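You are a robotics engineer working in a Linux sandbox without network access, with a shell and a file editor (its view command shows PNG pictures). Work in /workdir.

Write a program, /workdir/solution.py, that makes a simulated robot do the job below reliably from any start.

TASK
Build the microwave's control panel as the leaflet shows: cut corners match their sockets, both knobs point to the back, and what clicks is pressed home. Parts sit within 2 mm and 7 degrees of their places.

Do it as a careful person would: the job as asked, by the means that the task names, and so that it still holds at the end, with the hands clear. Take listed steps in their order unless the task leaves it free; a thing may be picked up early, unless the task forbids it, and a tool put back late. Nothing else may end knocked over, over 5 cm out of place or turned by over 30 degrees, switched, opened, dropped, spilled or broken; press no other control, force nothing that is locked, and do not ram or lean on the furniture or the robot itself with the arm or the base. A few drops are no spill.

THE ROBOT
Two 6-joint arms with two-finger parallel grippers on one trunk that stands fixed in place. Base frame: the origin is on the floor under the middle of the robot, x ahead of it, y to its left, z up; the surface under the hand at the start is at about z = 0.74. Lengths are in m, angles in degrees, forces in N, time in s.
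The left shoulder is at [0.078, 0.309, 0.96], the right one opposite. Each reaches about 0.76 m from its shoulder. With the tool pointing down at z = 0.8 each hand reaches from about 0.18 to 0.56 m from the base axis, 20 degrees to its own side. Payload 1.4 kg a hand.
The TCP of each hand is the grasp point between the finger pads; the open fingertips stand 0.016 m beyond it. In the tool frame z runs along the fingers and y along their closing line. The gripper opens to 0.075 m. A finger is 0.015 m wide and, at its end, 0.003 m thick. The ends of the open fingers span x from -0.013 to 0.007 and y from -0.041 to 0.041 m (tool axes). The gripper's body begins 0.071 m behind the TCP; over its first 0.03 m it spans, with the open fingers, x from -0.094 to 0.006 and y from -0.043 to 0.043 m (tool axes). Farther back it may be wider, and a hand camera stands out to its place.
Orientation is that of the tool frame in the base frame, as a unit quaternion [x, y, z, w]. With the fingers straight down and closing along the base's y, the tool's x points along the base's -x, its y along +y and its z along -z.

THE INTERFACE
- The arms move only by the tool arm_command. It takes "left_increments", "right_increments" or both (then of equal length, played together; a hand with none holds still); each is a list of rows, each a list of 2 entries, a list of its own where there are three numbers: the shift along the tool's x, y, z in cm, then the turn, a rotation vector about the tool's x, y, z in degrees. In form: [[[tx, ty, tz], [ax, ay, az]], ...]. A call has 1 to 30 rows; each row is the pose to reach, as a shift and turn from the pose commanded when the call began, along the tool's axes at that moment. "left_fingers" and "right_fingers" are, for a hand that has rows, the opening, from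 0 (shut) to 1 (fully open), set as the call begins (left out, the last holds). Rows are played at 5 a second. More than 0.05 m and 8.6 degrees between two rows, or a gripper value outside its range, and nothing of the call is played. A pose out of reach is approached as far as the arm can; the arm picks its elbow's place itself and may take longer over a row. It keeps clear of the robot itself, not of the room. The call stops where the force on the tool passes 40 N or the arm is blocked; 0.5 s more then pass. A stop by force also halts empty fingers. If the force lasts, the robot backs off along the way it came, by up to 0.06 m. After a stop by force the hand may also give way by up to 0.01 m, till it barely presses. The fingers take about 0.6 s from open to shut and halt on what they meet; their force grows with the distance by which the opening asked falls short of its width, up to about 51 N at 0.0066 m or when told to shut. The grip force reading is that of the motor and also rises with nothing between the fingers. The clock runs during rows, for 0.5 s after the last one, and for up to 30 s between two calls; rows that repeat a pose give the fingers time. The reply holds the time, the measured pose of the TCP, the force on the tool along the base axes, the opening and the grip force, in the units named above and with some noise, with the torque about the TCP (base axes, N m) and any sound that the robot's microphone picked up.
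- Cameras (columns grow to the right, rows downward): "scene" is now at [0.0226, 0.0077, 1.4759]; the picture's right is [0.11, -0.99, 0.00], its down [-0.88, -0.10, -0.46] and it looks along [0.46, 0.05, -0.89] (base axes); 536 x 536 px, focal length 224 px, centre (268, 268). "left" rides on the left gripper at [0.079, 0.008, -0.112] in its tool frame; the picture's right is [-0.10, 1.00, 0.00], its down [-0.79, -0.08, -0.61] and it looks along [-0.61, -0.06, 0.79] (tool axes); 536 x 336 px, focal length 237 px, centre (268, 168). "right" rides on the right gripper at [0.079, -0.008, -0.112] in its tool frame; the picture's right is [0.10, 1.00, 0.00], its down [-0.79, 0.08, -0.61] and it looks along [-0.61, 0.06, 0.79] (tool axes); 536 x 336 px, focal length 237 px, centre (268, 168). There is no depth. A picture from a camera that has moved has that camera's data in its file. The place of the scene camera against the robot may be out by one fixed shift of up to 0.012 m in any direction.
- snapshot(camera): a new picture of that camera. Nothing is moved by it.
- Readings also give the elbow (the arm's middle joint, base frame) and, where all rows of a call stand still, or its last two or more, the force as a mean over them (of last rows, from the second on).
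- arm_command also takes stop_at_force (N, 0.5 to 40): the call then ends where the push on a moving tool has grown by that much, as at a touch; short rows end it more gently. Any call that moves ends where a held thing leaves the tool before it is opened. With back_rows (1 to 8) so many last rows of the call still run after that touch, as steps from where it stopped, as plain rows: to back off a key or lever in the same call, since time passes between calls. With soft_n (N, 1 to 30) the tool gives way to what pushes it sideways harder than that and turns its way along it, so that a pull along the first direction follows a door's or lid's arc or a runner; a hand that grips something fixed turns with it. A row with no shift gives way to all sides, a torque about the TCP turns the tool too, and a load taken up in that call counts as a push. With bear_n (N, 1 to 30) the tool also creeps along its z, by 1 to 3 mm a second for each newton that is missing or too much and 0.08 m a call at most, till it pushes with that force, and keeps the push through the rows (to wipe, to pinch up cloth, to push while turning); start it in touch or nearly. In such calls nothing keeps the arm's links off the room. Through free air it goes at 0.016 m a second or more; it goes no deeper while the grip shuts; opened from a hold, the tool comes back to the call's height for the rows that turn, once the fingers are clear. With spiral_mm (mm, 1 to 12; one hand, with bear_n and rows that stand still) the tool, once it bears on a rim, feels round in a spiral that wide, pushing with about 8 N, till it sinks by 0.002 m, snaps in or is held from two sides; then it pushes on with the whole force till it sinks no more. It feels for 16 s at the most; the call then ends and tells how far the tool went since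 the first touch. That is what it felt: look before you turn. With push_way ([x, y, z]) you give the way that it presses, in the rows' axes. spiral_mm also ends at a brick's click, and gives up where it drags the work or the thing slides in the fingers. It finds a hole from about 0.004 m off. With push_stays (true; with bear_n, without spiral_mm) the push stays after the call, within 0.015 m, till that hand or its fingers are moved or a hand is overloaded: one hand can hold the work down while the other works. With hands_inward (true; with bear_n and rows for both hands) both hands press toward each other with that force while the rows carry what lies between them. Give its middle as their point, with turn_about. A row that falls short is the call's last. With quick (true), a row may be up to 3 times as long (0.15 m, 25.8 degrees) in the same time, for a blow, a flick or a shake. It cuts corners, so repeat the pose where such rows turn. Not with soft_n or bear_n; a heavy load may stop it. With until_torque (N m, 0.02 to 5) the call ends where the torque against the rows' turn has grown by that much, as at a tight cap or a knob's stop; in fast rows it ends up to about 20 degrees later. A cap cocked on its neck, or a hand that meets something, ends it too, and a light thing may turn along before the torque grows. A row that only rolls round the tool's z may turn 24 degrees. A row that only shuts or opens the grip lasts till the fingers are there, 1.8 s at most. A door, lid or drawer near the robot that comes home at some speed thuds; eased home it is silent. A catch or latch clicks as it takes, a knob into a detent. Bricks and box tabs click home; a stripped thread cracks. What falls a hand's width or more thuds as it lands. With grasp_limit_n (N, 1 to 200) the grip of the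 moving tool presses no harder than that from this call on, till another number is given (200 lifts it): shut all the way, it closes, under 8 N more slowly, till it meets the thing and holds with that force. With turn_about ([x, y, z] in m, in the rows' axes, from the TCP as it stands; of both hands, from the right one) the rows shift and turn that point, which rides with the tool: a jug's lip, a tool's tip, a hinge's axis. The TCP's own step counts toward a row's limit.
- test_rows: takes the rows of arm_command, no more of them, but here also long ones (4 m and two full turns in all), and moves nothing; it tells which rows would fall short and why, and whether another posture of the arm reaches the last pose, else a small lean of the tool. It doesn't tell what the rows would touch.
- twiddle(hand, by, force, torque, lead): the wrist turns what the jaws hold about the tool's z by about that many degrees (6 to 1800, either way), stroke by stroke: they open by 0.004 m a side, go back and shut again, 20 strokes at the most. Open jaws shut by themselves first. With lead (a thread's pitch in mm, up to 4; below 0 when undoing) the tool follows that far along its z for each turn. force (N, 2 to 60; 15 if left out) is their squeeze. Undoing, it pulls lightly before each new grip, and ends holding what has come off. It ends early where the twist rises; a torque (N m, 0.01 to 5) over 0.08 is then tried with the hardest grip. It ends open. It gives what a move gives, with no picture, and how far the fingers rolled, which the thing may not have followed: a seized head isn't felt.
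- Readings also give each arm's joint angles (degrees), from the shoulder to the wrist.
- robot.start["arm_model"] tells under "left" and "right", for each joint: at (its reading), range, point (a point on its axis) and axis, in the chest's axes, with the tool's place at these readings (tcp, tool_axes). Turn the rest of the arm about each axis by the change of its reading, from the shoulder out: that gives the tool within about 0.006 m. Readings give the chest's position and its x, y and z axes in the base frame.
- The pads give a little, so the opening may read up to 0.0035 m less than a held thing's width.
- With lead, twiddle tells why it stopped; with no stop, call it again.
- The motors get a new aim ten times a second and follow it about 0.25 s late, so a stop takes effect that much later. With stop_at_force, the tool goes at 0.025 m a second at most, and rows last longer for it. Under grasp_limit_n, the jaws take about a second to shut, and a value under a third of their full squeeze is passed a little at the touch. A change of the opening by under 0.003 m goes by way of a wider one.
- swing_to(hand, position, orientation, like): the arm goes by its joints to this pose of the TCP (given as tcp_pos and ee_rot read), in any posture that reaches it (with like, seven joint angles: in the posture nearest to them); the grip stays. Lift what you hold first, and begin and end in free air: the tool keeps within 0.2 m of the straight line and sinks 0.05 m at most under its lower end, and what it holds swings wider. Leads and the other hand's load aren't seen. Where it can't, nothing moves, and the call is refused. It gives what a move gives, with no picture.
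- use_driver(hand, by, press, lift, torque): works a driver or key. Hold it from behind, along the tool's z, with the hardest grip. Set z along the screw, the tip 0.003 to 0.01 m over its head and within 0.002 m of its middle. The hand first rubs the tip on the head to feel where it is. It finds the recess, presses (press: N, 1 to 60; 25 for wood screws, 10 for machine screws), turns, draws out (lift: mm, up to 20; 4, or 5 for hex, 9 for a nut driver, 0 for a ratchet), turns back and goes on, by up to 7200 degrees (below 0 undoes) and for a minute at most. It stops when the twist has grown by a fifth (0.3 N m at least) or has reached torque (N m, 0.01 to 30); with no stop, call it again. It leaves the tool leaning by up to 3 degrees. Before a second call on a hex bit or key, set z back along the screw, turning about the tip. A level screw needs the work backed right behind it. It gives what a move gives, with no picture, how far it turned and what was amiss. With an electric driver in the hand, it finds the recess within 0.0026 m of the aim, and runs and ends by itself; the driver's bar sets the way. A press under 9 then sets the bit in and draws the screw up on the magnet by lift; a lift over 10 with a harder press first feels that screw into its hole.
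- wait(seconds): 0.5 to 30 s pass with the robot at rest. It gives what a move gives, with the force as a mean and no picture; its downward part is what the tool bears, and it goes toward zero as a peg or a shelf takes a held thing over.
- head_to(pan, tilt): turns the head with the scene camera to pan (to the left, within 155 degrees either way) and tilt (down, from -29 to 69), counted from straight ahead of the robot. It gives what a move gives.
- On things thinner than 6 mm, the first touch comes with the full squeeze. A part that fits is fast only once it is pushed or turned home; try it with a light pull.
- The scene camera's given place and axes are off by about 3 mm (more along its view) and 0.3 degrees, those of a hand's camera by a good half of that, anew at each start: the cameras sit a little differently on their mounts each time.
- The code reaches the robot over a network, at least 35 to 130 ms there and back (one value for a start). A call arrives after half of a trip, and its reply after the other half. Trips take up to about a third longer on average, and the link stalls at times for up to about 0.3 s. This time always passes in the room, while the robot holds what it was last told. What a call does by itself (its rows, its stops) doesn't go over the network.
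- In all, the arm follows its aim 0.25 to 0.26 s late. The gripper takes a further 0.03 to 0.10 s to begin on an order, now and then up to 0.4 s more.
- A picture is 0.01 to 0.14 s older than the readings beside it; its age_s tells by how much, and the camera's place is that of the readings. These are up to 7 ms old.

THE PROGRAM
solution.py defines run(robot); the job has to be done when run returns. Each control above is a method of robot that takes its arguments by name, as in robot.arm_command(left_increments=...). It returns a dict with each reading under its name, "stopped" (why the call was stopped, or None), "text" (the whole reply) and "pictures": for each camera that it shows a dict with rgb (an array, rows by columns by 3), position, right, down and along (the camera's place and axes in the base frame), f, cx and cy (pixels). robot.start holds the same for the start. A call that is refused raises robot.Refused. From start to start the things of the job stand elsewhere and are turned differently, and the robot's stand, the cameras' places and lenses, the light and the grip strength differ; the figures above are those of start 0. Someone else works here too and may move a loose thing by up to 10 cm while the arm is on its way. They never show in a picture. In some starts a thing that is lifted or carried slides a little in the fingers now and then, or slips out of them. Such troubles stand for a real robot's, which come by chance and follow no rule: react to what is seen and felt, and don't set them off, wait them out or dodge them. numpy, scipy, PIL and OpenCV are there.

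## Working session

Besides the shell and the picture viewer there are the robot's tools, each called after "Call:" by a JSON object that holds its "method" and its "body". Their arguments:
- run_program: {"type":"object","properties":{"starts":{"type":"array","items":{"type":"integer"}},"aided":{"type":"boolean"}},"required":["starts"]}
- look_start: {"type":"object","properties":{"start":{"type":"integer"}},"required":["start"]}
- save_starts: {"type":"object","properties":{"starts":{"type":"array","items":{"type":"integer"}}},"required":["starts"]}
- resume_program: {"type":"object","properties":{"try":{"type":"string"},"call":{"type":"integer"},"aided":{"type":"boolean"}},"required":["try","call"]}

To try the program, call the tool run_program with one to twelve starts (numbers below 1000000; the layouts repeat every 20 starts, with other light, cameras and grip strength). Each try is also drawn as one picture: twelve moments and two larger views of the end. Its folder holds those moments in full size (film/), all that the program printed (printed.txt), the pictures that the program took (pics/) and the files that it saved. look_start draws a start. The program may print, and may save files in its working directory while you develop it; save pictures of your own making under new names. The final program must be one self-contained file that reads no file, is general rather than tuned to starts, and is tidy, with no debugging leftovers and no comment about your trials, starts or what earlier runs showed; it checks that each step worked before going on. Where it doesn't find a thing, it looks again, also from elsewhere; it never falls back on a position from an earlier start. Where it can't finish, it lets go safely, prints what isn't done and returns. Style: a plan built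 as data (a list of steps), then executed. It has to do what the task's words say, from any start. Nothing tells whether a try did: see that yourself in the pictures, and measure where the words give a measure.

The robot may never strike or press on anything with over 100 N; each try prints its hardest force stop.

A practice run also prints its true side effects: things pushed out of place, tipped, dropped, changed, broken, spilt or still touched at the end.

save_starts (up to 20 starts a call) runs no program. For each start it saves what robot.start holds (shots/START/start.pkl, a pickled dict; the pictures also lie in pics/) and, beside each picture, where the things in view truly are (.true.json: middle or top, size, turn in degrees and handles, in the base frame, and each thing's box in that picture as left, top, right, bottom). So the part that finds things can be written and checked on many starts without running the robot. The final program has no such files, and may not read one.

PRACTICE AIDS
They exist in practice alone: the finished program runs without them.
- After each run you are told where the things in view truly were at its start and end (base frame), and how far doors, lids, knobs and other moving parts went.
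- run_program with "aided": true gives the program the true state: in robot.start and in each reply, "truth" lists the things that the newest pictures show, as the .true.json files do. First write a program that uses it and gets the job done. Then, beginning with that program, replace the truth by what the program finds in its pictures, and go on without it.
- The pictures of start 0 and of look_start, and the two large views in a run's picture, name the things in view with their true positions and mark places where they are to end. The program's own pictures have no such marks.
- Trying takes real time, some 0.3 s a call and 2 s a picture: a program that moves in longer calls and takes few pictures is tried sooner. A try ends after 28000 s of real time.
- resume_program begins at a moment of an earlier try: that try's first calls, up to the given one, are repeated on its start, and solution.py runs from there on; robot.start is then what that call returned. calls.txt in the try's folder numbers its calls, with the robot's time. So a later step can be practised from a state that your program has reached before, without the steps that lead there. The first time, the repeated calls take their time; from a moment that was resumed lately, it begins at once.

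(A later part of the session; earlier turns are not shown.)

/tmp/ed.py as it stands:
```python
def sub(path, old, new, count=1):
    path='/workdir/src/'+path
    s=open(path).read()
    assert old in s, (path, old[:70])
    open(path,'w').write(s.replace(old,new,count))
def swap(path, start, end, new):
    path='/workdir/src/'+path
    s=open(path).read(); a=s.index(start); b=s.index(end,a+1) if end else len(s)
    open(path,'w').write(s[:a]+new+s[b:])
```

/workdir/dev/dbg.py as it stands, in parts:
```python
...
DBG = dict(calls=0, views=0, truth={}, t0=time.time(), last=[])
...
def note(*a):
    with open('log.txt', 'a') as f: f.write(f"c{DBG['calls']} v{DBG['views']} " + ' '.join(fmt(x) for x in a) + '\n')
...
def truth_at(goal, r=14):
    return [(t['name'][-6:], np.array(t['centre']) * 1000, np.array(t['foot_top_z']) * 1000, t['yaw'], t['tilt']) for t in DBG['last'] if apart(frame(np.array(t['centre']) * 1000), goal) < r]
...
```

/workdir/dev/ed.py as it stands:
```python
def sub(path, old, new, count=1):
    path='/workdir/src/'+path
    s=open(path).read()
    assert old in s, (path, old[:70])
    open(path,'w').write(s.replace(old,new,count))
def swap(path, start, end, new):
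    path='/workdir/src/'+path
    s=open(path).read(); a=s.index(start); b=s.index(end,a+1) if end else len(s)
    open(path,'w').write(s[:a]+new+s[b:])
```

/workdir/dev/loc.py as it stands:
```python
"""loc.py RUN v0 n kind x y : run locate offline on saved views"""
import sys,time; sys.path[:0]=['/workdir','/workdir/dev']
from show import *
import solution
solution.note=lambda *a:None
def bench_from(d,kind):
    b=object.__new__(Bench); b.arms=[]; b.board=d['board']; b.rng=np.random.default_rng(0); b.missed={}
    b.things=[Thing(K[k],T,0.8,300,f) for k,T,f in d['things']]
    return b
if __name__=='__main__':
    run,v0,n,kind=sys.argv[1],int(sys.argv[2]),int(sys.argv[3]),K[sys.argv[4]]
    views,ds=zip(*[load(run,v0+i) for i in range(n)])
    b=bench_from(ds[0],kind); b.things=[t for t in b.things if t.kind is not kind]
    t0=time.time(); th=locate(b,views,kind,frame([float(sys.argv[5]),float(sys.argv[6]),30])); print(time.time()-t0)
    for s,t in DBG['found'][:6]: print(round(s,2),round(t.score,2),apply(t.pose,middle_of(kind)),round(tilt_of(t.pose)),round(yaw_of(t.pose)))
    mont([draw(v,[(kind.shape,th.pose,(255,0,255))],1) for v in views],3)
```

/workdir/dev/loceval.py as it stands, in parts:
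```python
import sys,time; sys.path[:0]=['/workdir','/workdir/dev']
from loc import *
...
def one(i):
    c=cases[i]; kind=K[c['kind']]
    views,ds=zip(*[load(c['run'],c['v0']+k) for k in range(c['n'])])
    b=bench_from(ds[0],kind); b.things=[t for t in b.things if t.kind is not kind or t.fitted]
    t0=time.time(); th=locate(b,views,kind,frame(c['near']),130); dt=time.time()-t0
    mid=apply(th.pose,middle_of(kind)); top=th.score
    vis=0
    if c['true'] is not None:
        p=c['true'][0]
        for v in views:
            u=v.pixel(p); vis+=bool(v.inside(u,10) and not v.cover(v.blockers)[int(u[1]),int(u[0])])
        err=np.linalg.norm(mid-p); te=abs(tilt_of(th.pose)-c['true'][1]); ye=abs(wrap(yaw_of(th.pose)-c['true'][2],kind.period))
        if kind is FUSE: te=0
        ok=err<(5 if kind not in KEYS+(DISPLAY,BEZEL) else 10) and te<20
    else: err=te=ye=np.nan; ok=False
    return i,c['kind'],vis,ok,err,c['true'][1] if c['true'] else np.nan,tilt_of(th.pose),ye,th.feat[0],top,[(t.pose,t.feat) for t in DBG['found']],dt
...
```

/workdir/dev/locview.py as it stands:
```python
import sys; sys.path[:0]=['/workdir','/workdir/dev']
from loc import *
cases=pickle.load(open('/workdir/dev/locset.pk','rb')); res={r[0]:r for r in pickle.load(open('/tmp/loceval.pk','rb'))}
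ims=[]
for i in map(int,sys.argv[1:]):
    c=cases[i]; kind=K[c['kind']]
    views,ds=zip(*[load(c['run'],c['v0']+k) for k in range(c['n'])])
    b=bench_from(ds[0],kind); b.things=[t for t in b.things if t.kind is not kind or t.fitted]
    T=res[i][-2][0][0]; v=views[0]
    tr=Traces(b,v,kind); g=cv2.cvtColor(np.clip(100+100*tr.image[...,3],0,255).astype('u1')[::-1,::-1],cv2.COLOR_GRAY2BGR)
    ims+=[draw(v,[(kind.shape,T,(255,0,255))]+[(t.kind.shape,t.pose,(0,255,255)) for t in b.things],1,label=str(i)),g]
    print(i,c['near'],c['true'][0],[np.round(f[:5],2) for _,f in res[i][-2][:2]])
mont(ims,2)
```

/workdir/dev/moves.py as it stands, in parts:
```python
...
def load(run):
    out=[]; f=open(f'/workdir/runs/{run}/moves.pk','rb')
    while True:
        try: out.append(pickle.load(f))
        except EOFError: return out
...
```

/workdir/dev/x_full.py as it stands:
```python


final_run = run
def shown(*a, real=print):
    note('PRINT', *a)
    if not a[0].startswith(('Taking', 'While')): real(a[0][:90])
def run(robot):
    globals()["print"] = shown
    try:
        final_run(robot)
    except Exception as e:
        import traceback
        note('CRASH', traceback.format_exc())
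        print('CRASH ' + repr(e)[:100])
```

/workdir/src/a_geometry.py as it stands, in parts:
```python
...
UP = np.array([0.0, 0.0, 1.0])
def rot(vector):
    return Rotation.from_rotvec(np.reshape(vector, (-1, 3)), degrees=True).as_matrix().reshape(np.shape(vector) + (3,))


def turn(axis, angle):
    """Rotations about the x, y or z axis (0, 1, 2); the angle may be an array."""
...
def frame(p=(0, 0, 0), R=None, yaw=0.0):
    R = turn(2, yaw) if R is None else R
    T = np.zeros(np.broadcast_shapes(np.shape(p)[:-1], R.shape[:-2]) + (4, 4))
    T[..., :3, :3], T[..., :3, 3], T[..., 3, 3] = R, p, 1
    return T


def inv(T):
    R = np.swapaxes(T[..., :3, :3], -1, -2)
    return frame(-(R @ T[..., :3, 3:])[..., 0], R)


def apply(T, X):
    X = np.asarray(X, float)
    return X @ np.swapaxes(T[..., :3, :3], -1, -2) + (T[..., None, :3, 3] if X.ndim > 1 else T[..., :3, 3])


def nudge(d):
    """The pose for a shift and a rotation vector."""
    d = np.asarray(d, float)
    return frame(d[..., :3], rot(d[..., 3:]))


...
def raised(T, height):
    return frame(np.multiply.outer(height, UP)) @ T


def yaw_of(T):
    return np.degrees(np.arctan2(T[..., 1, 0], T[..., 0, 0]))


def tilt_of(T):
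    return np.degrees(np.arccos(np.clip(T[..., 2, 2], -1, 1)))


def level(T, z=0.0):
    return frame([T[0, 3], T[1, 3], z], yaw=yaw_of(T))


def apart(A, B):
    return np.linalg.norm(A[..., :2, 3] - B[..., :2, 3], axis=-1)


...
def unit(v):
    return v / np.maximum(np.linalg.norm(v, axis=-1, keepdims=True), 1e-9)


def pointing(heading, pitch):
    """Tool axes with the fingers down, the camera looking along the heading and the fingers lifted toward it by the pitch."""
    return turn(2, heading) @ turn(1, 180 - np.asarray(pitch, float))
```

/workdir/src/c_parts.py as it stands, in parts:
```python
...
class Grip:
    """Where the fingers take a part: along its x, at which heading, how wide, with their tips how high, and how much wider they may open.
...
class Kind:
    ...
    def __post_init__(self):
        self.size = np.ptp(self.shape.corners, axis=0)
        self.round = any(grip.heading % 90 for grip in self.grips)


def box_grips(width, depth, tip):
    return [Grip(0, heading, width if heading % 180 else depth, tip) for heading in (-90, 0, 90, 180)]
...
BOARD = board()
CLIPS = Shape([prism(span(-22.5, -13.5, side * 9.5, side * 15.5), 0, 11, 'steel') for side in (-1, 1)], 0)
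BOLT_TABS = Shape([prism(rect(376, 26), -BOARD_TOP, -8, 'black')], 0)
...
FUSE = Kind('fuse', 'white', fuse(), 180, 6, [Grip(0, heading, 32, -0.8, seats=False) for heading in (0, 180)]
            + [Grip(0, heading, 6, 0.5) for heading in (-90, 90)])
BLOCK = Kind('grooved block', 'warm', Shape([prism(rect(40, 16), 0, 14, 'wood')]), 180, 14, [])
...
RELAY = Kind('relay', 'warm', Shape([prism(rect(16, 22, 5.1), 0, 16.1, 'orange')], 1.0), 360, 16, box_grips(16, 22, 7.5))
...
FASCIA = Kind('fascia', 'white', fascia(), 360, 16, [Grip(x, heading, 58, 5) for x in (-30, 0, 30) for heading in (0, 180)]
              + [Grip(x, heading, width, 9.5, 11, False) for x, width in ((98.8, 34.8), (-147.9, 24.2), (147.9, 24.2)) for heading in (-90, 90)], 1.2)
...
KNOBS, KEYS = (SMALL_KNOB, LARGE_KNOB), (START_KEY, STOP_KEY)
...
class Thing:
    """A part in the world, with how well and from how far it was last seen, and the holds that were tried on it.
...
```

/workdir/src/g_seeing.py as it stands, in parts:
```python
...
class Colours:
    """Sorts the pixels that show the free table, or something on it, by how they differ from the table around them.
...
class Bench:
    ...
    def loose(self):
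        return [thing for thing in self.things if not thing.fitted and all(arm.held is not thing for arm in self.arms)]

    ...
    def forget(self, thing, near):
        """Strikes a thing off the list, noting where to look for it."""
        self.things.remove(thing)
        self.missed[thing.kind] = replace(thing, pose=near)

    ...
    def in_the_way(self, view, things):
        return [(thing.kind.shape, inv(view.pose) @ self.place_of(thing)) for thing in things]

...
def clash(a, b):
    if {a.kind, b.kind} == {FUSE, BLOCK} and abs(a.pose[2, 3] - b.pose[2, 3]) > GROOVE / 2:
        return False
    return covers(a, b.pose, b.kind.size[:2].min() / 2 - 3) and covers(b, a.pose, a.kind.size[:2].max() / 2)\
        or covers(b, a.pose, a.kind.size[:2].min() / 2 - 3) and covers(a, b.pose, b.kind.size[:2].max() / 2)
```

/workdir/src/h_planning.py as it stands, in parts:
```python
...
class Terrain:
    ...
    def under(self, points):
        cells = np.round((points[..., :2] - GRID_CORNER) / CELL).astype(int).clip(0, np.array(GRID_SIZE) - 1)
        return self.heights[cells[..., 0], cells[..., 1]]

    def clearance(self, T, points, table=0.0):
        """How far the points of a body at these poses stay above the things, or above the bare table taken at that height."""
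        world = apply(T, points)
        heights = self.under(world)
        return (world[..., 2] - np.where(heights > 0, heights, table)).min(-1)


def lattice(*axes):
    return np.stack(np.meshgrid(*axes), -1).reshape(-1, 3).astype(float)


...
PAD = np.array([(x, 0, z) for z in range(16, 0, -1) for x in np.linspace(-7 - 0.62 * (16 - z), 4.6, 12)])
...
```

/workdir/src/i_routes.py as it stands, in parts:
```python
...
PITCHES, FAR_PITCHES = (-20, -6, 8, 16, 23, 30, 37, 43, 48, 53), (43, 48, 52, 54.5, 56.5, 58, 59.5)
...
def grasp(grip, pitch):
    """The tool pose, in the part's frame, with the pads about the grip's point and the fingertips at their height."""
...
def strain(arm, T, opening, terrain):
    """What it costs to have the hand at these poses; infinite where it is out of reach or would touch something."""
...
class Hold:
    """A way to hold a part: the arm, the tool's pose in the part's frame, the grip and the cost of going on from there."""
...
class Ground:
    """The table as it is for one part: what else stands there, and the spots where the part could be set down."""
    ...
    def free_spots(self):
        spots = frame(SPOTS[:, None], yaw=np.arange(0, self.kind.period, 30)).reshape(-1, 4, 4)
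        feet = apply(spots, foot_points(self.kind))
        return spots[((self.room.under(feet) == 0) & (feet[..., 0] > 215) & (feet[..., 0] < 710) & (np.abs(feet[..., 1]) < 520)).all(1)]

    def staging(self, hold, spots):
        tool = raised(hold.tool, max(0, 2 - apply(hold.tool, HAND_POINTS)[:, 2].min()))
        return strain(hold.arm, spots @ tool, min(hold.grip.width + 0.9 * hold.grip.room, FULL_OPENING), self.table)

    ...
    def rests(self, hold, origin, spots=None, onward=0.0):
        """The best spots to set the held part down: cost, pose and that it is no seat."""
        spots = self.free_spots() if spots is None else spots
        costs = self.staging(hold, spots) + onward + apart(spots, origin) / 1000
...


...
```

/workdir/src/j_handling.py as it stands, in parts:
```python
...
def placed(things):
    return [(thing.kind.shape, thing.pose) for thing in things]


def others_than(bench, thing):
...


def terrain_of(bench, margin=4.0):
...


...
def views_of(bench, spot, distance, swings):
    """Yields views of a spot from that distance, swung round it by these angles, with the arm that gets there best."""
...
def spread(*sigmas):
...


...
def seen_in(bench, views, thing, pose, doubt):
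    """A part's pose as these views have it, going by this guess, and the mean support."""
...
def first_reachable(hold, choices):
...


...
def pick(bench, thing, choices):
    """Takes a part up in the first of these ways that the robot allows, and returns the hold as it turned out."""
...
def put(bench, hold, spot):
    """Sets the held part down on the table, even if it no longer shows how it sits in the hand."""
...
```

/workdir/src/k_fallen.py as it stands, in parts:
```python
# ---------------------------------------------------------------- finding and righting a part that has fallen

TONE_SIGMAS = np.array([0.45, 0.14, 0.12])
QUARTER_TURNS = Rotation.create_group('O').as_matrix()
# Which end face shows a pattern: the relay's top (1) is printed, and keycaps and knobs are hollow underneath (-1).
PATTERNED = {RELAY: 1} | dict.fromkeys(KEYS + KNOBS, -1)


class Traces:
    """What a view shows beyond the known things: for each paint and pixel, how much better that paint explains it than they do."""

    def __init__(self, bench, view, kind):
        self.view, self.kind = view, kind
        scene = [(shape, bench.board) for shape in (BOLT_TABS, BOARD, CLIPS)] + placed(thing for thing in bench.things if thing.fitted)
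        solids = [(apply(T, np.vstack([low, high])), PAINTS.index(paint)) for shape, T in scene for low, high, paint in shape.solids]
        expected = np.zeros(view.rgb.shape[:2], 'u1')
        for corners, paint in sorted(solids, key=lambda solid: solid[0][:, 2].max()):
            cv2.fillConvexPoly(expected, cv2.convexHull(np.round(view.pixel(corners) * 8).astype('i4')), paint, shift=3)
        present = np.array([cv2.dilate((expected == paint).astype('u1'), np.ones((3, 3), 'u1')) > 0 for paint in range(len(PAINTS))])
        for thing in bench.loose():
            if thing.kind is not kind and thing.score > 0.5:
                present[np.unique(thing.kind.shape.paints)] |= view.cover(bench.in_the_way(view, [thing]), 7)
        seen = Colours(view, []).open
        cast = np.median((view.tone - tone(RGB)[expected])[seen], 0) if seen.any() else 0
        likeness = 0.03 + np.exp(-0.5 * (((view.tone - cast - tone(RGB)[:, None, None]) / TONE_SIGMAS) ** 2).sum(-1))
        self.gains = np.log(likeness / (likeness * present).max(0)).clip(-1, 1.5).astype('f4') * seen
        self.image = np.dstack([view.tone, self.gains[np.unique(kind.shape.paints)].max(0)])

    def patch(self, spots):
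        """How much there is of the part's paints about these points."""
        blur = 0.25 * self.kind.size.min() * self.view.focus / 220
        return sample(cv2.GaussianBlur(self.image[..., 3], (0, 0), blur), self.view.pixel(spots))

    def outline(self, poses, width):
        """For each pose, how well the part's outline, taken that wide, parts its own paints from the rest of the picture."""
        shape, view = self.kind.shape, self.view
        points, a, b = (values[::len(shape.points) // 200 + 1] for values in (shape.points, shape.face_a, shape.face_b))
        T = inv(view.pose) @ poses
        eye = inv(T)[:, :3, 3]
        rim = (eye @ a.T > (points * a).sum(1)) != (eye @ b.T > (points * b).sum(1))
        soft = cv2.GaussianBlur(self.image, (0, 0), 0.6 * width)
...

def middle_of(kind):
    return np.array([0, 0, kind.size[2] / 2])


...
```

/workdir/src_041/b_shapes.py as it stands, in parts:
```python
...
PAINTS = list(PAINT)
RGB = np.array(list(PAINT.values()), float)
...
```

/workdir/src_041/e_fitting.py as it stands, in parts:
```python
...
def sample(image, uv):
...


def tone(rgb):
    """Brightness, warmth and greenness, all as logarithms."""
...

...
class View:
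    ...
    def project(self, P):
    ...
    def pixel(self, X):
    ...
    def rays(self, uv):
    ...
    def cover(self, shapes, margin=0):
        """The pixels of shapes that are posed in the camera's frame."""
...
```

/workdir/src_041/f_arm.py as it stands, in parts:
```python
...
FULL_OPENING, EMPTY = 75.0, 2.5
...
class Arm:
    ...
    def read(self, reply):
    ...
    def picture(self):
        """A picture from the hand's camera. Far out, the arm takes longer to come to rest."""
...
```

View /tmp/z.png

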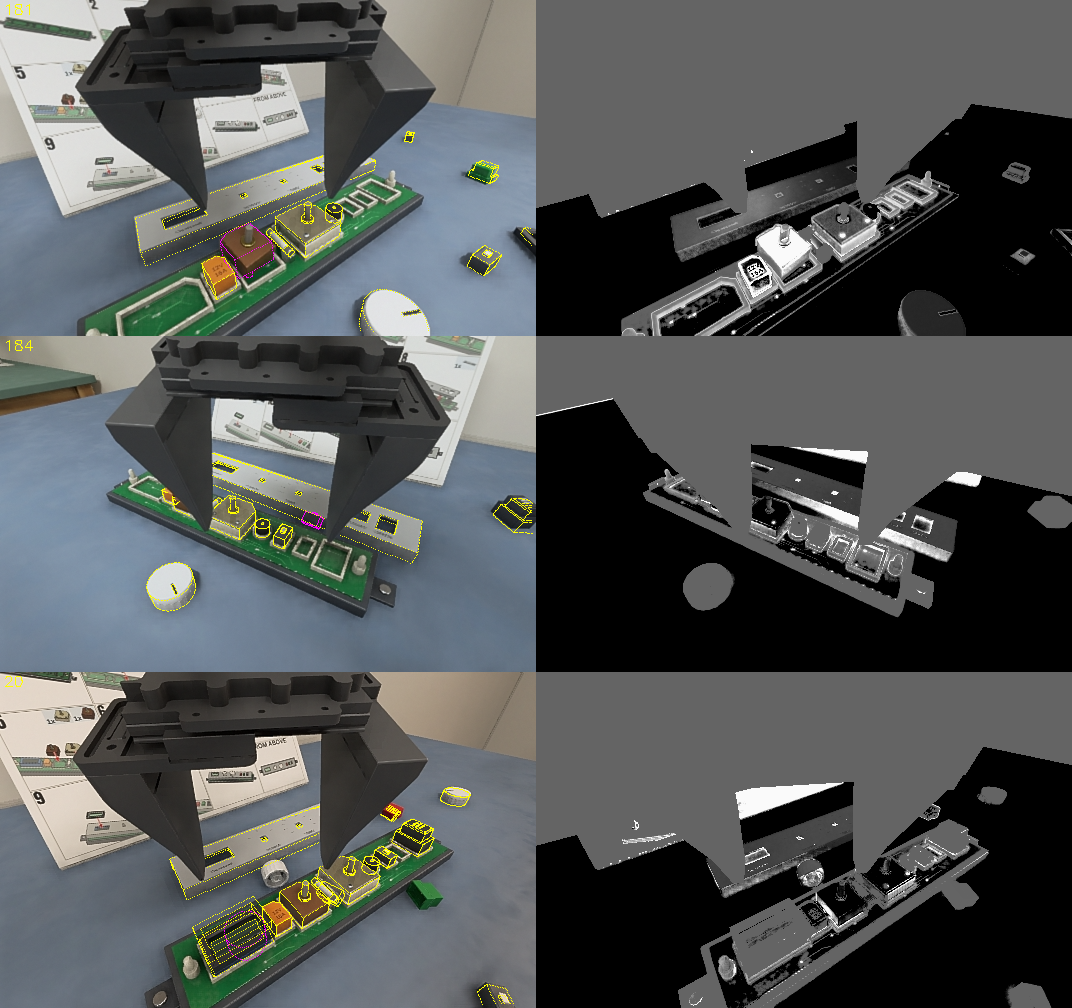

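```bash
cd /workdir && python3 - <<'EOF'
import sys,re; sys.path.insert(0,'/workdir/dev')
from ed import *
sub('c_parts.py','''        self.round = any(grip.heading % 90 for grip in self.grips)
''','''        self.round = any(grip.heading % 90 for grip in self.grips)
        solids = [np.vstack(solid[:2]) for solid in self.shape.solids]
        self.middle = frame(np.average([solid.mean(0) for solid in solids], 0, [ConvexHull(solid).volume for solid in solids]))
''')
open('/workdir/src/k_fallen.py','w').write('''# ---------------------------------------------------------------- finding and righting a part that has fallen

TONE_SIGMAS = np.array([0.45, 0.14, 0.12])
QUARTER_TURNS = Rotation.create_group('O').as_matrix()
WIDE_PITCHES = (-33, -27, *PITCHES, 57)
# Which end face shows a pattern: the relay's top (1) is printed, and keycaps and knobs are hollow underneath (-1).
PATTERNED = {RELAY: 1} | dict.fromkeys(KEYS + KNOBS, -1)


class Traces:
    """What a view shows beyond the known things: for each paint and pixel, how much better that paint explains it than they do."""

    def __init__(self, bench, view, kind):
        self.view, self.kind = view, kind
        scene = [(shape, bench.board) for shape in (BOLT_TABS, BOARD, CLIPS)] + placed(thing for thing in bench.things if thing.fitted)
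        solids = [(apply(T, np.vstack([low, high])), PAINTS.index(paint)) for shape, T in scene for low, high, paint in shape.solids]
        expected = np.zeros(view.rgb.shape[:2], 'u1')
        for corners, paint in sorted(solids, key=lambda solid: solid[0][:, 2].max()):
            cv2.fillConvexPoly(expected, cv2.convexHull(np.round(view.pixel(corners) * 8).astype('i4')), paint, shift=3)
        present = np.array([cv2.dilate((expected == paint).astype('u1'), np.ones((3, 3), 'u1')) > 0 for paint in range(len(PAINTS))])
        for thing in bench.loose():
            if thing.kind is not kind and thing.score > 0.5:
                present[np.unique(thing.kind.shape.paints)] |= view.cover(bench.in_the_way(view, [thing]), 3)
        seen = Colours(view, []).open
        cast = np.median((view.tone - tone(RGB)[expected])[seen], 0) if seen.any() else 0
        misses = (view.tone - cast - tone(RGB)[:, None, None]) / TONE_SIGMAS
        misses[..., 0] *= np.where((misses[..., 0] < 0) & (RGB.min(1) > 150)[:, None, None], 0.65, 1)
        likeness = 0.03 + np.exp(-0.5 * (misses ** 2).sum(-1))
        self.gains = np.log(likeness / (likeness * present).max(0)).clip(-1, 1.5).astype('f4') * seen
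        self.image = np.dstack([view.tone, self.gains[np.unique(kind.shape.paints)].max(0)])

    def patch(self, spots):
        """How much there is of the part's paints about these points."""
        blur = 0.25 * self.kind.size.min() * self.view.focus / 240
        return sample(cv2.GaussianBlur(self.image[..., 3], (0, 0), blur), self.view.pixel(spots))

    def outline(self, poses, width):
        """For each pose, how well the part's outline, taken that wide, parts its own paints from the rest of the picture."""
        shape, view = self.kind.shape, self.view
        points, a, b = (values[::len(shape.points) // 200 + 1] for values in (shape.points, shape.face_a, shape.face_b))
        T = inv(view.pose) @ poses
        eye = inv(T)[:, :3, 3]
        rim = (eye @ a.T > (points * a).sum(1)) != (eye @ b.T > (points * b).sum(1))
        soft = cv2.GaussianBlur(self.image, (0, 0), 0.6 * width)
        inner, outer = (sample(soft, view.project(apply(T, points + side * width * unit(a + b)))) for side in (-1, 1))
        edge = np.tanh(np.linalg.norm(inner[..., :3] - outer[..., :3], axis=2) / 0.3)
        return ((inner[..., 3] - np.maximum(outer[..., 3], 0) + 0.7 * edge) * rim).sum(1) / (rim.sum(1) + 1)

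    def filling(self, pose):
        """The gain over all the pixels that the part would fill, as a share of its usual area."""
        shape, view, T = self.kind.shape, self.view, inv(self.view.pose) @ pose
        v, u = np.nonzero(view.cover([(shape, T)]))
        faces = shape.cast(T, view.rays(np.c_[u, v]))[1] if len(u) else np.zeros(0, int)
        area = self.kind.size @ np.roll(self.kind.size, 1) / 2 * (view.focus / T[2, 3]) ** 2
        return (self.gains[shape.paints[faces], v, u] * (faces >= 0)).sum() / area

    def pattern(self, pose):
        """How well the end face that shows is patterned or plain as it should be, from -1 to 1."""
        kind = self.kind
        sight = unit(apply(inv(pose), self.view.pose[:3, 3]))[2]
        face = lattice(*np.outer(kind.size[:2], np.linspace(-0.27, 0.27, 12)), [kind.size[2] * (sight > 0)])
        light = sample(self.view.tone, self.view.pixel(apply(pose, face))[None])[..., 0]
        return np.tanh((np.ptp(np.percentile(light, (15, 85))) - 0.11) / 0.05) * np.clip(2 * sight, -1, 1) ** 3 * PATTERNED.get(kind, 0)


def about_middle(kind, poses, motions):
    return poses @ kind.middle @ motions @ inv(kind.middle)


def climb(bench, traces, poses, widths):
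    """Improves each of these poses by random steps that get finer. Returns them, the best first."""
    kind = traces[0].kind
    turning = np.degrees(2.6 / np.hypot(kind.size[[1, 0, 0]], kind.size[[2, 2, 1]]))
    for width in widths:
        steps = bench.rng.normal(size=(len(poses), 30, 6)) * np.r_[1, 1, 1, turning] * width * np.linspace(0, 1, 30)[:, None]
        trials = about_middle(kind, poses[:, None], nudge(steps))
        scores = sum(trace.outline(trials.reshape(-1, 4, 4), width) for trace in traces).reshape(len(poses), -1)
        poses = trials[np.arange(len(poses)), scores.argmax(1)]
    return poses[np.argsort(-scores.max(1))]


def leads(bench, traces, near, reach):
    """Rough poses at which a fallen part may rest within that reach, the best first."""
    kind, rng, count = traces[0].kind, bench.rng, 8000
    terrain = terrain_of(bench, margin=0.3)
    spots = lattice(*2 * [np.arange(-reach, reach + 1, 3)], [0]) + near[:3, 3] * [1, 1, 0]
    spots[:, 2] = terrain.under(spots) + kind.size.min() / 2
    shown = np.mean([trace.patch(spots[None])[0] for trace in traces], 0)
    chance = np.exp(5 * shown - apart(frame(spots), near) / 50)
    spots = rng.choice(spots, count, p=chance / chance.sum()) + rng.normal(size=(count, 3)) * 2
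    sides = np.where(rng.random((count, 1, 1)) < 0.5, np.eye(3), rng.choice(QUARTER_TURNS, count))
    axes = rot(rng.normal(size=(count, 3)) * rng.uniform(0, 20, (count, 1))) @ turn(2, rng.uniform(0, 360, count)) @ sides
    if kind is FASCIA:
        axes = near[:3, :3] @ rot(rng.normal(size=(count, 3)) * [12, 3, 6])
        spots = near[:3, 3] + rng.normal(size=(count, 3)) * reach / 7
    poses = frame(spots, axes) @ inv(kind.middle)
    points = kind.shape.points[::len(kind.shape.points) // 80 + 1]
    poses = raised(poses, -terrain.clearance(poses, points) - rng.uniform(0, 5, count))
    scores = sum(np.concatenate([trace.outline(some, 2.5) for some in np.array_split(poses, 8)]) for trace in traces)
    poses = poses[np.argsort(-scores)[:1000]]
    crowd = np.tril(apart(poses[:, None] @ kind.middle, poses @ kind.middle) < 20).sum(1)
    return climb(bench, traces, poses[crowd <= (12 if reach > 50 else 40)][:50], (3, 2.5, 2, 2, 1.5, 1.5, 1.2, 1.2))


def wobble(kind, pose):
    """The turn that would bring a part to rest on its nearest face."""
    normals = ConvexHull(kind.shape.corners).equations[:, :3]
    axis = np.cross(normals[(normals @ pose[2, :3]).argmin()], -pose[2, :3])
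    return unit(axis) * np.degrees(np.arcsin(min(1, np.linalg.norm(axis))))


def locate(bench, views, kind, near):
    """The likeliest reading of a fallen part at that spot, whichever way up it lies. On level ground it must rest on a face."""
    traces, terrain = [Traces(bench, view, kind) for view in views], terrain_of(bench, margin=1.0)

    def on_the_level(pose):
        return np.ptp(terrain.under(apply(pose, kind.shape.points))) < 1

    def rested(pose):
        return about_middle(kind, pose, frame(R=rot(wobble(kind, pose))))

    poses, turns, found = leads(bench, traces, near, 15), frame(R=QUARTER_TURNS), []
    turned = climb(bench, traces, about_middle(kind, poses[0], turns), (2, 2, 1.5, 1.5, 1.2, 1.2))
    for pose in (*poses[:8], *turned[:16], *about_middle(kind, rested(poses[0]), turns)):
        thing = Thing(kind, pose, distance=200, askew=True)
        for _ in range(2):
            pose, support = seen_in(bench, views, thing, rested(pose) if on_the_level(pose) else pose, spread(1.5, 1.5, 1.5, 5, 5, 5))
        filling, pattern = np.mean([(trace.filling(pose), trace.pattern(pose)) for trace in traces], 0)
        lean = np.linalg.norm(wobble(kind, pose)) * on_the_level(pose)
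        thing.pose, thing.score = pose, support + 0.35 * np.tanh(1.3 * filling) + 0.1 * pattern + 0.04 * pose[2, 2] - 0.01 * lean
        found.append(thing)
        thing.feat = (support, filling, pattern, pose[2, 2], lean, len(found))  #D
    DBG['found'] = sorted(found, key=lambda thing: -thing.score)  #D
    return max(found, key=lambda thing: thing.score)


def search(bench, kind, near):
    """Looks for a part that may have fallen about there, and then closely at each lead. Takes it into the list and tells whether it showed."""
    traces = [Traces(bench, view, kind) for view in views_of(bench, level(near, 15), 290, (0, 50, -50))]
    spots = leads(bench, traces, near, 160) @ kind.middle if traces else []
    for _ in range(3):
        views = list(views_of(bench, spots[0], 200, (0, 50, -50))) if len(spots) else []
        if not views:
            return False
        thing = locate(bench, views, kind, spots[0])
        note('NOTE search', kind.name, spots[0][:3, 3], len(views), (thing.pose @ kind.middle)[:3, 3], tilt_of(thing.pose), yaw_of(thing.pose), thing.score, truth_at(thing.pose, 30))  #D
        if thing.score > 0.8:
            take_in(bench, thing)
            return True
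        spots = spots[apart(spots, spots[0]) > 20]
    return False


def take_in(bench, thing):
    """Enters a part that was found by a search, in place of whatever was believed to stand there."""
    if thing.kind is FUSE:
        thing.pose = about_middle(FUSE, thing.pose, frame(R=turn(1, np.degrees(np.arctan2(*thing.pose[2, [0, 2]])))))
    if tilt_of(thing.pose) < 8 and thing.pose[2, 3] < 4:
        thing.pose, thing.askew = level(thing.pose), False
    thing.score = 0.8
    bench.things = [other for other in bench.things if other.fitted or other.kind is BLOCK or not clash(other, thing)
                    or other.kind is not thing.kind and other.score > 0.6] + [thing]


def releases(tool):
    """Ways to let go of a part that is held any way round, the best first: cost, the hand's pitch and the quarter turns left to go.

    The wrist turns it as near upright as it can, and it drops the rest of the way.
    """
    pitch = np.degrees(np.arctan2(-tool[2, 0], -tool[2, 2]))
    ways = [(pitch - 90 * quarters - given, given, quarters) for given in WIDE_PITCHES for quarters in range(-2, 3)]
    return sorted((3.5 * abs(quarters) + (lean / 20) ** 2 + ((given - 19) / 42) ** 2, given, quarters)
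                  for lean, given, quarters in ways if abs(lean) < 33)


def fallen_picks(bench, thing, terrain):
    """Ways to take up a part that leans or lies on its side, about a closing line that is nearly level."""
    kind, found = thing.kind, []
    for grip in kind.grips:
        closing = thing.pose[:3, :3] @ turn(2, grip.heading)[:, 1]
        ahead = unit(np.cross(closing, UP))
        waist = frame(apply(thing.pose, [grip.x, 0, (grip.tip + kind.top) / 2]), np.c_[ahead, closing, np.cross(ahead, closing)])
        for depth, price in ((6, 0), (4, 0.1), (2, 0.5), (0, 1.2)) if abs(closing[2]) < 0.65 else ():
            tools = waist @ np.array([grasp(Grip(0, 0, grip.width, -depth), pitch) for pitch in WIDE_PITCHES])
            tools = tools[apply(tools, PAD)[..., 2].min(1) > 0]
            for arm in bench.arms if len(tools) else ():
                for room in (18, 11, 6):
                    opening = min(grip.width + room, FULL_OPENING)
                    for tool, cost in zip(inv(thing.pose) @ tools, strain(arm, tools, opening, terrain)):
                        hold = Hold(arm, tool, replace(grip, seats=False))
                        cost += price + 6 / room + 3 * abs(closing[2]) + releases(tool)[0][0] + sum(map(hold.likeness, thing.tried))
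                        found.append((cost, hold, opening))
    return sorted((entry for entry in found if np.isfinite(entry[0])), key=lambda entry: entry[0])


def stand_up(bench, thing):
    """Takes a fallen part to a free spot of the table and sets it on its foot, or else on a side from which it can be righted next."""
    kind = thing.kind
    ground = Ground(bench, kind, others_than(bench, thing))
    hold = pick(bench, thing, fallen_picks(bench, thing, ground.sockets))
    spots = (ground.free_spots()[:, None] @ frame(yaw=np.arange(0, 360, kind.period))).reshape(-1, 4, 4)
    choices = []
    for price, pitch, quarters in releases(hold.tool)[:6]:
        lean = frame(R=pointing(0, pitch) @ hold.tool[:3, :3].T) @ inv(kind.middle)
        lean = raised(lean, -apply(lean, kind.shape.corners)[:, 2].min())
        righting = Hold(hold.arm, grasp(Grip(0, 0, 0, 4), -20 if quarters > 0 else 48), hold.grip)
        onward = price + (ground.staging(righting, spots) if quarters else 0)
        choices += [(cost, spot @ lean, False) for cost, spot, _ in ground.rests(replace(hold, tool=lean @ hold.tool), thing.pose, spots, onward)]
    spot = first_reachable(hold, sorted(choices, key=lambda entry: entry[0]))[0]
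    note('NOTE stand up', tilt_of(thing.pose), tilt_of(spot))  #D
    put(bench, hold, spot)
    bench.forget(thing, spot @ kind.middle)


''')
s=open('/workdir/dev/loceval.py').read()
s=s.replace("th=locate(b,views,kind,frame(c['near']),130);","""sp=leads(b,[Traces(b,v,kind) for v in views],frame(c['near']),160)@kind.middle
    for n in range(3):
        th=locate(b,views,kind,sp[0]); sp=sp[apart(sp,sp[0])>20]
        if th.score>0.8 or not len(sp): break
    """).replace("    dt=time.time()-t0","dt=time.time()-t0").replace("\n     dt=","\n    dt=").replace("middle_of(kind)","[0,0,kind.size[2]/2]").replace("err<(5 if","err<(7 if")
open('/workdir/dev/loceval.py','w').write(s)
EOF
./build.sh dev/x_full.py; OMP_NUM_THREADS=1 OPENBLAS_NUM_THREADS=1 timeout 570 python3 dev/loceval.py
```

```text
  File "/workdir/dev/loceval.py", line 23
    dt=time.time()-t0
                     ^
IndentationError: unindent does not match any outer indentation level
```

```bash
cd /workdir && sed -i 's/^ *dt=time.time()-t0/    dt=time.time()-t0/' dev/loceval.py; OMP_NUM_THREADS=1 OPENBLAS_NUM_THREADS=1 timeout 570 python3 dev/loceval.py
```

```text
n 110 visible 98 ok 92 time 8.8
ok support [0.64 0.75 0.83] total [0.79 0.9  1.05]
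3 relay vis 1 err 188 tilt 0/62 yawerr 107 sup 0.68 tot 0.60
5 roswitch vis 2 err 166 tilt 0/116 yawerr 22 sup 0.82 tot 0.74
27 selector vis 2 err 98 tilt 90/8 yawerr 134 sup 0.60 tot 0.40
28 roswitch vis 0 err nan tilt nan/39 yawerr nan sup 0.62 tot 0.43
34 p keycap vis 0 err nan tilt nan/180 yawerr nan sup 0.84 tot 1.04
40 relay vis 3 err 3 tilt 90/179 yawerr 96 sup 0.70 tot 1.00
80 fuse vis 3 err 84 tilt 140/6 yawerr 30 sup 0.72 tot 0.92
81 buzzer vis 0 err nan tilt nan/92 yawerr nan sup 0.81 tot 0.99
84 y module vis 0 err 132 tilt 180/46 yawerr 49 sup 0.63 tot 0.48
90  plunger vis 1 err 132 tilt 90/68 yawerr 52 sup 0.61 tot 0.47
101 y module vis 1 err 239 tilt 180/42 yawerr 82 sup 0.66 tot 0.49
106 selector vis 0 err nan tilt nan/23 yawerr nan sup 0.67 tot 0.53
107 roswitch vis 2 err 130 tilt 90/35 yawerr 36 sup 0.73 tot 0.72
134 t keycap vis 0 err nan tilt nan/179 yawerr nan sup 0.84 tot 1.04
181 selector vis 3 err 10 tilt 10/5 yawerr 169 sup 0.48 tot 0.64
184 roswitch vis 3 err 26 tilt 0/103 yawerr 28 sup 0.77 tot 0.75
186 t keycap vis 0 err nan tilt nan/90 yawerr nan sup 0.65 tot 0.49
187 p keycap vis 0 err nan tilt nan/26 yawerr nan sup 0.67 tot 0.56
```

```bash
cd /workdir && python3 dev/locview.py 80 181 81; python3 - <<'EOF'
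import pickle,numpy as np
res={r[0]:r for r in pickle.load(open('/tmp/loceval.pk','rb'))}
for i in (40,181):
    for T,f in res[i][-2][:6]: print(i,T[:3,3].round(0),np.round(f,2))
EOF
```

```text
80 [533.04  24.15  48.95] [479.84  43.     3.  ] [array([0.72, 0.37, 0.  , 0.99, 0.  ]), array([0.71, 0.38, 0.  , 0.92, 0.  ])]
181 [567.99  17.21  51.3 ] [567.38  30.83  38.  ] [array([0.48, 0.27, 0.  , 1.  , 0.  ]), array([0.47, 0.3 , 0.  , 0.99, 0.  ])]
40 [451.  79.  15.] [ 0.7   0.78  0.8  -1.    1.19 21.  ]
40 [449.  71.   8.] [ 0.77  0.87  0.25  0.04  8.45 32.  ]
40 [451.  79.  15.] [ 0.69  0.79  0.81 -1.    2.03 44.  ]
40 [449.  71.   8.] [ 0.72  0.87  0.24  0.    8.82 20.  ]
40 [456.  86.   7.] [ 0.7   0.82 -0.19 -0.03  4.29 24.  ]
40 [456.  86.   7.] [ 0.69  0.82 -0.19 -0.03  3.94 29.  ]
181 [561.  35.  28.] [ 0.48  0.27  0.    1.    0.   17.  ]
181 [567.  34.  21.] [ 0.47  0.3   0.    0.99  0.   10.  ]
181 [565.  36.  26.] [ 0.45  0.31  0.    0.99  0.   47.  ]
181 [556.  37.  40.] [ 0.52  0.25  0.   -0.49  0.   12.  ]
181 [564.  37.  45.] [ 0.52  0.28  0.   -0.98  0.   28.  ]
181 [562.  36.  29.] [ 0.44  0.26  0.    1.    0.   25.  ]Traceback (most recent call last):
  File "/workdir/dev/locview.py", line 12, in <module>
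    print(i,c['near'],c['true'][0],[np.round(f[:5],2) for _,f in res[i][-2][:2]])
                      ~~~~~~~~~^^^
TypeError: 'NoneType' object is not subscriptable
```

View /tmp/z.png

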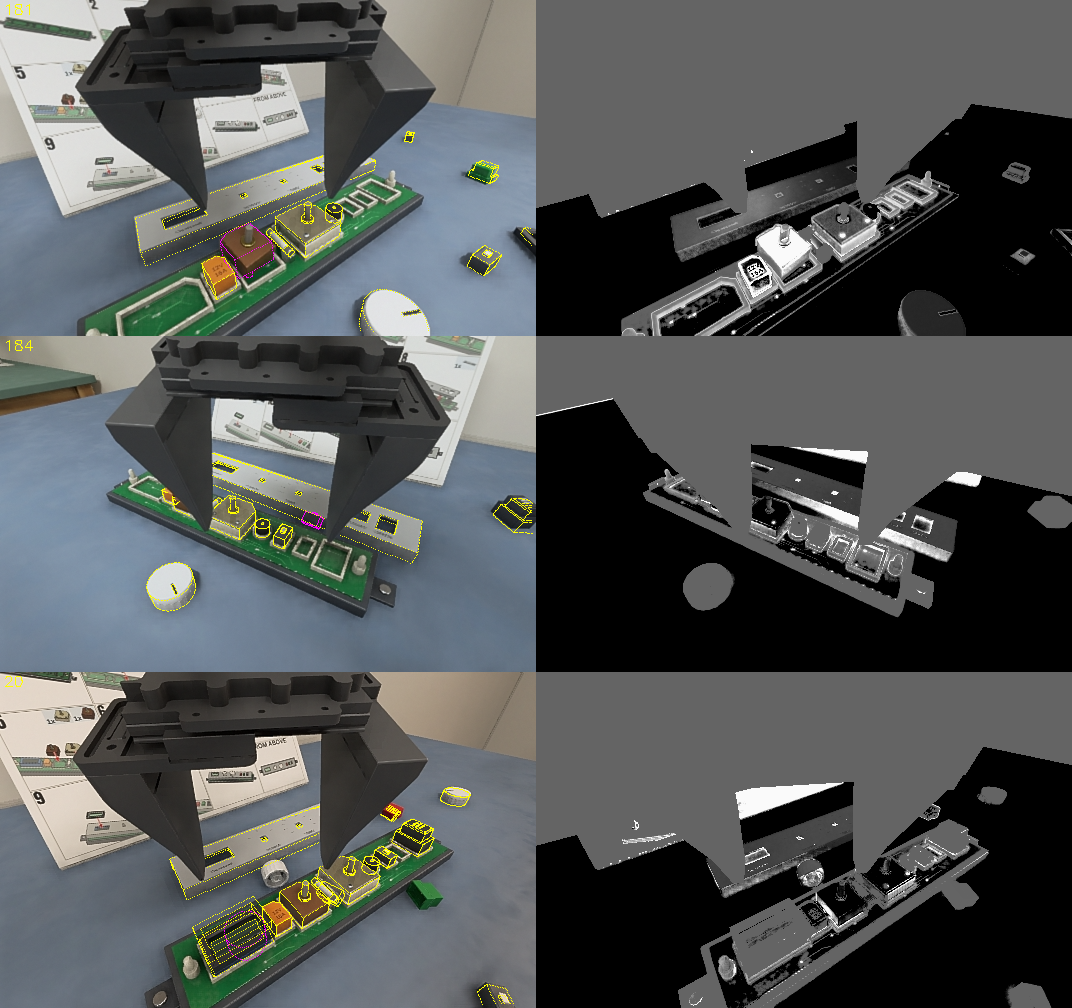

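```bash
cd /workdir && python3 - <<'EOF'
import sys,re; sys.path.insert(0,'/workdir/dev')
from ed import *
swap('k_fallen.py','    def pattern(self, pose):','def about_middle','''    def pattern(self, pose):
        """Up to 1 where the patterned end shows its pattern; down to -1 where it shows none, or where the plain end shows one."""
        kind = self.kind
        sight = unit(apply(inv(pose), self.view.pose[:3, 3]))[2]
        face = lattice(*np.outer(kind.size[:2], np.linspace(-0.27, 0.27, 12)), [kind.size[2] * (sight > 0)])
        light = sample(self.view.tone, self.view.pixel(apply(pose, face))[None])[..., 0]
        contrast = np.tanh((np.ptp(np.percentile(light, (15, 85))) - 0.11) / 0.05)
        expected = np.clip(2 * sight, -1, 1) ** 3 * PATTERNED.get(kind, 0)
        return expected * (contrast if expected > 0 else max(contrast, 0))


''')
swap('k_fallen.py','    poses, turns, found = leads(','def search(','''    def reading(pose):
        thing = Thing(kind, pose, distance=200, askew=True)
        for _ in range(2):
            pose, support = seen_in(bench, views, thing, rested(pose) if on_the_level(pose) else pose, spread(1.5, 1.5, 1.5, 5, 5, 5))
        filling, pattern = np.mean([(trace.filling(pose), trace.pattern(pose)) for trace in traces], 0)
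        lean = np.linalg.norm(wobble(kind, pose)) * on_the_level(pose)
        thing.pose, thing.score = pose, support + 0.35 * np.tanh(1.3 * filling) + 0.1 * pattern + 0.04 * pose[2, 2] - 0.01 * lean
        thing.feat = (support, filling, pattern, pose[2, 2], lean)  #D
        return thing

    poses, turns, found = leads(bench, traces, near, 15), frame(R=QUARTER_TURNS), []
    turned = climb(bench, traces, about_middle(kind, poses[0], turns), (2, 2, 1.5, 1.5, 1.2, 1.2))
    poses = [*poses[:8], *turned[:12], *about_middle(kind, rested(poses[0]), turns)]
    for _ in range(4):
        found = sorted(found + [reading(pose) for pose in poses], key=lambda thing: -thing.score)
        poses = [about_middle(kind, thing.pose, nudge(bench.rng.normal(size=6) * [2, 2, 2, 6, 6, 6])) for thing in found[:8] * 2]
    DBG['found'] = found  #D
    return found[0]


''')
s=open('/workdir/dev/locview.py').read().replace("c['true'][0],","c['true'],")
open('/workdir/dev/locview.py','w').write(s)
EOF
./build.sh dev/x_full.py; OMP_NUM_THREADS=1 OPENBLAS_NUM_THREADS=1 timeout 570 python3 dev/loceval.py 40 181 184 80 81 39 99 30 142 189 0 24 20 179 82 93 && python3 dev/locview.py 80 181 81
```

```text
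n 16 visible 15 ok 11 time 15.4
ok support [0.71 0.77 0.84] total [0.92 0.99 1.06]
40 relay vis 3 err 4 tilt 90/88 yawerr 171 sup 0.77 tot 0.99
181 selector vis 3 err 1 tilt 10/11 yawerr 179 sup 0.71 tot 0.92
184 roswitch vis 3 err 28 tilt 0/59 yawerr 62 sup 0.80 tot 0.77
80 fuse vis 3 err 94 tilt 140/26 yawerr 54 sup 0.69 tot 0.90
81 buzzer vis 0 err nan tilt nan/91 yawerr nan sup 0.82 tot 1.00
39 relay vis 3 err 4 tilt 90/87 yawerr 110 sup 0.84 tot 1.07
99 relay vis 3 err 4 tilt 90/90 yawerr 9 sup 0.84 tot 1.12
30 p keycap vis 3 err 2 tilt 180/179 yawerr 1 sup 0.83 tot 1.05
142 t keycap vis 3 err 3 tilt 180/180 yawerr 1 sup 0.85 tot 1.06
189 rge knob vis 2 err 2 tilt 180/179 yawerr 9 sup 0.81 tot 1.14
0 relay vis 3 err 1 tilt 150/69 yawerr 131 sup 0.81 tot 1.03
24 relay vis 3 err 5 tilt 161/71 yawerr 178 sup 0.75 tot 1.14
20 all knob vis 3 err 1 tilt 90/89 yawerr 2 sup 0.86 tot 1.04
179 buzzer vis 3 err 1 tilt 0/2 yawerr 14 sup 0.84 tot 1.15
82 buzzer vis 2 err 4 tilt 90/90 yawerr 2 sup 0.81 tot 1.02
93 buzzer vis 3 err 4 tilt 180/179 yawerr 10 sup 0.84 tot 1.09
80 [533.04  24.15  48.95] (array([479.84,  43.  ,   3.  ]), 140, 56.0) [array([0.69, 0.41, 0.  , 0.9 , 0.  ]), array([0.69, 0.4 , 0.  , 0.94, 0.  ])]
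181 [567.99  17.21  51.3 ] (array([567.38,  30.83,  38.  ]), 10, -80.0) [array([0.71, 0.41, 0.  , 0.98, 0.  ]), array([0.71, 0.41, 0.  , 0.98, 0.  ])]
81 [517.69   6.02  42.01] None [array([ 0.82,  0.44,  0.  , -0.01,  0.  ]), array([ 0.81,  0.44,  0.  , -0.  ,  0.  ])]
```

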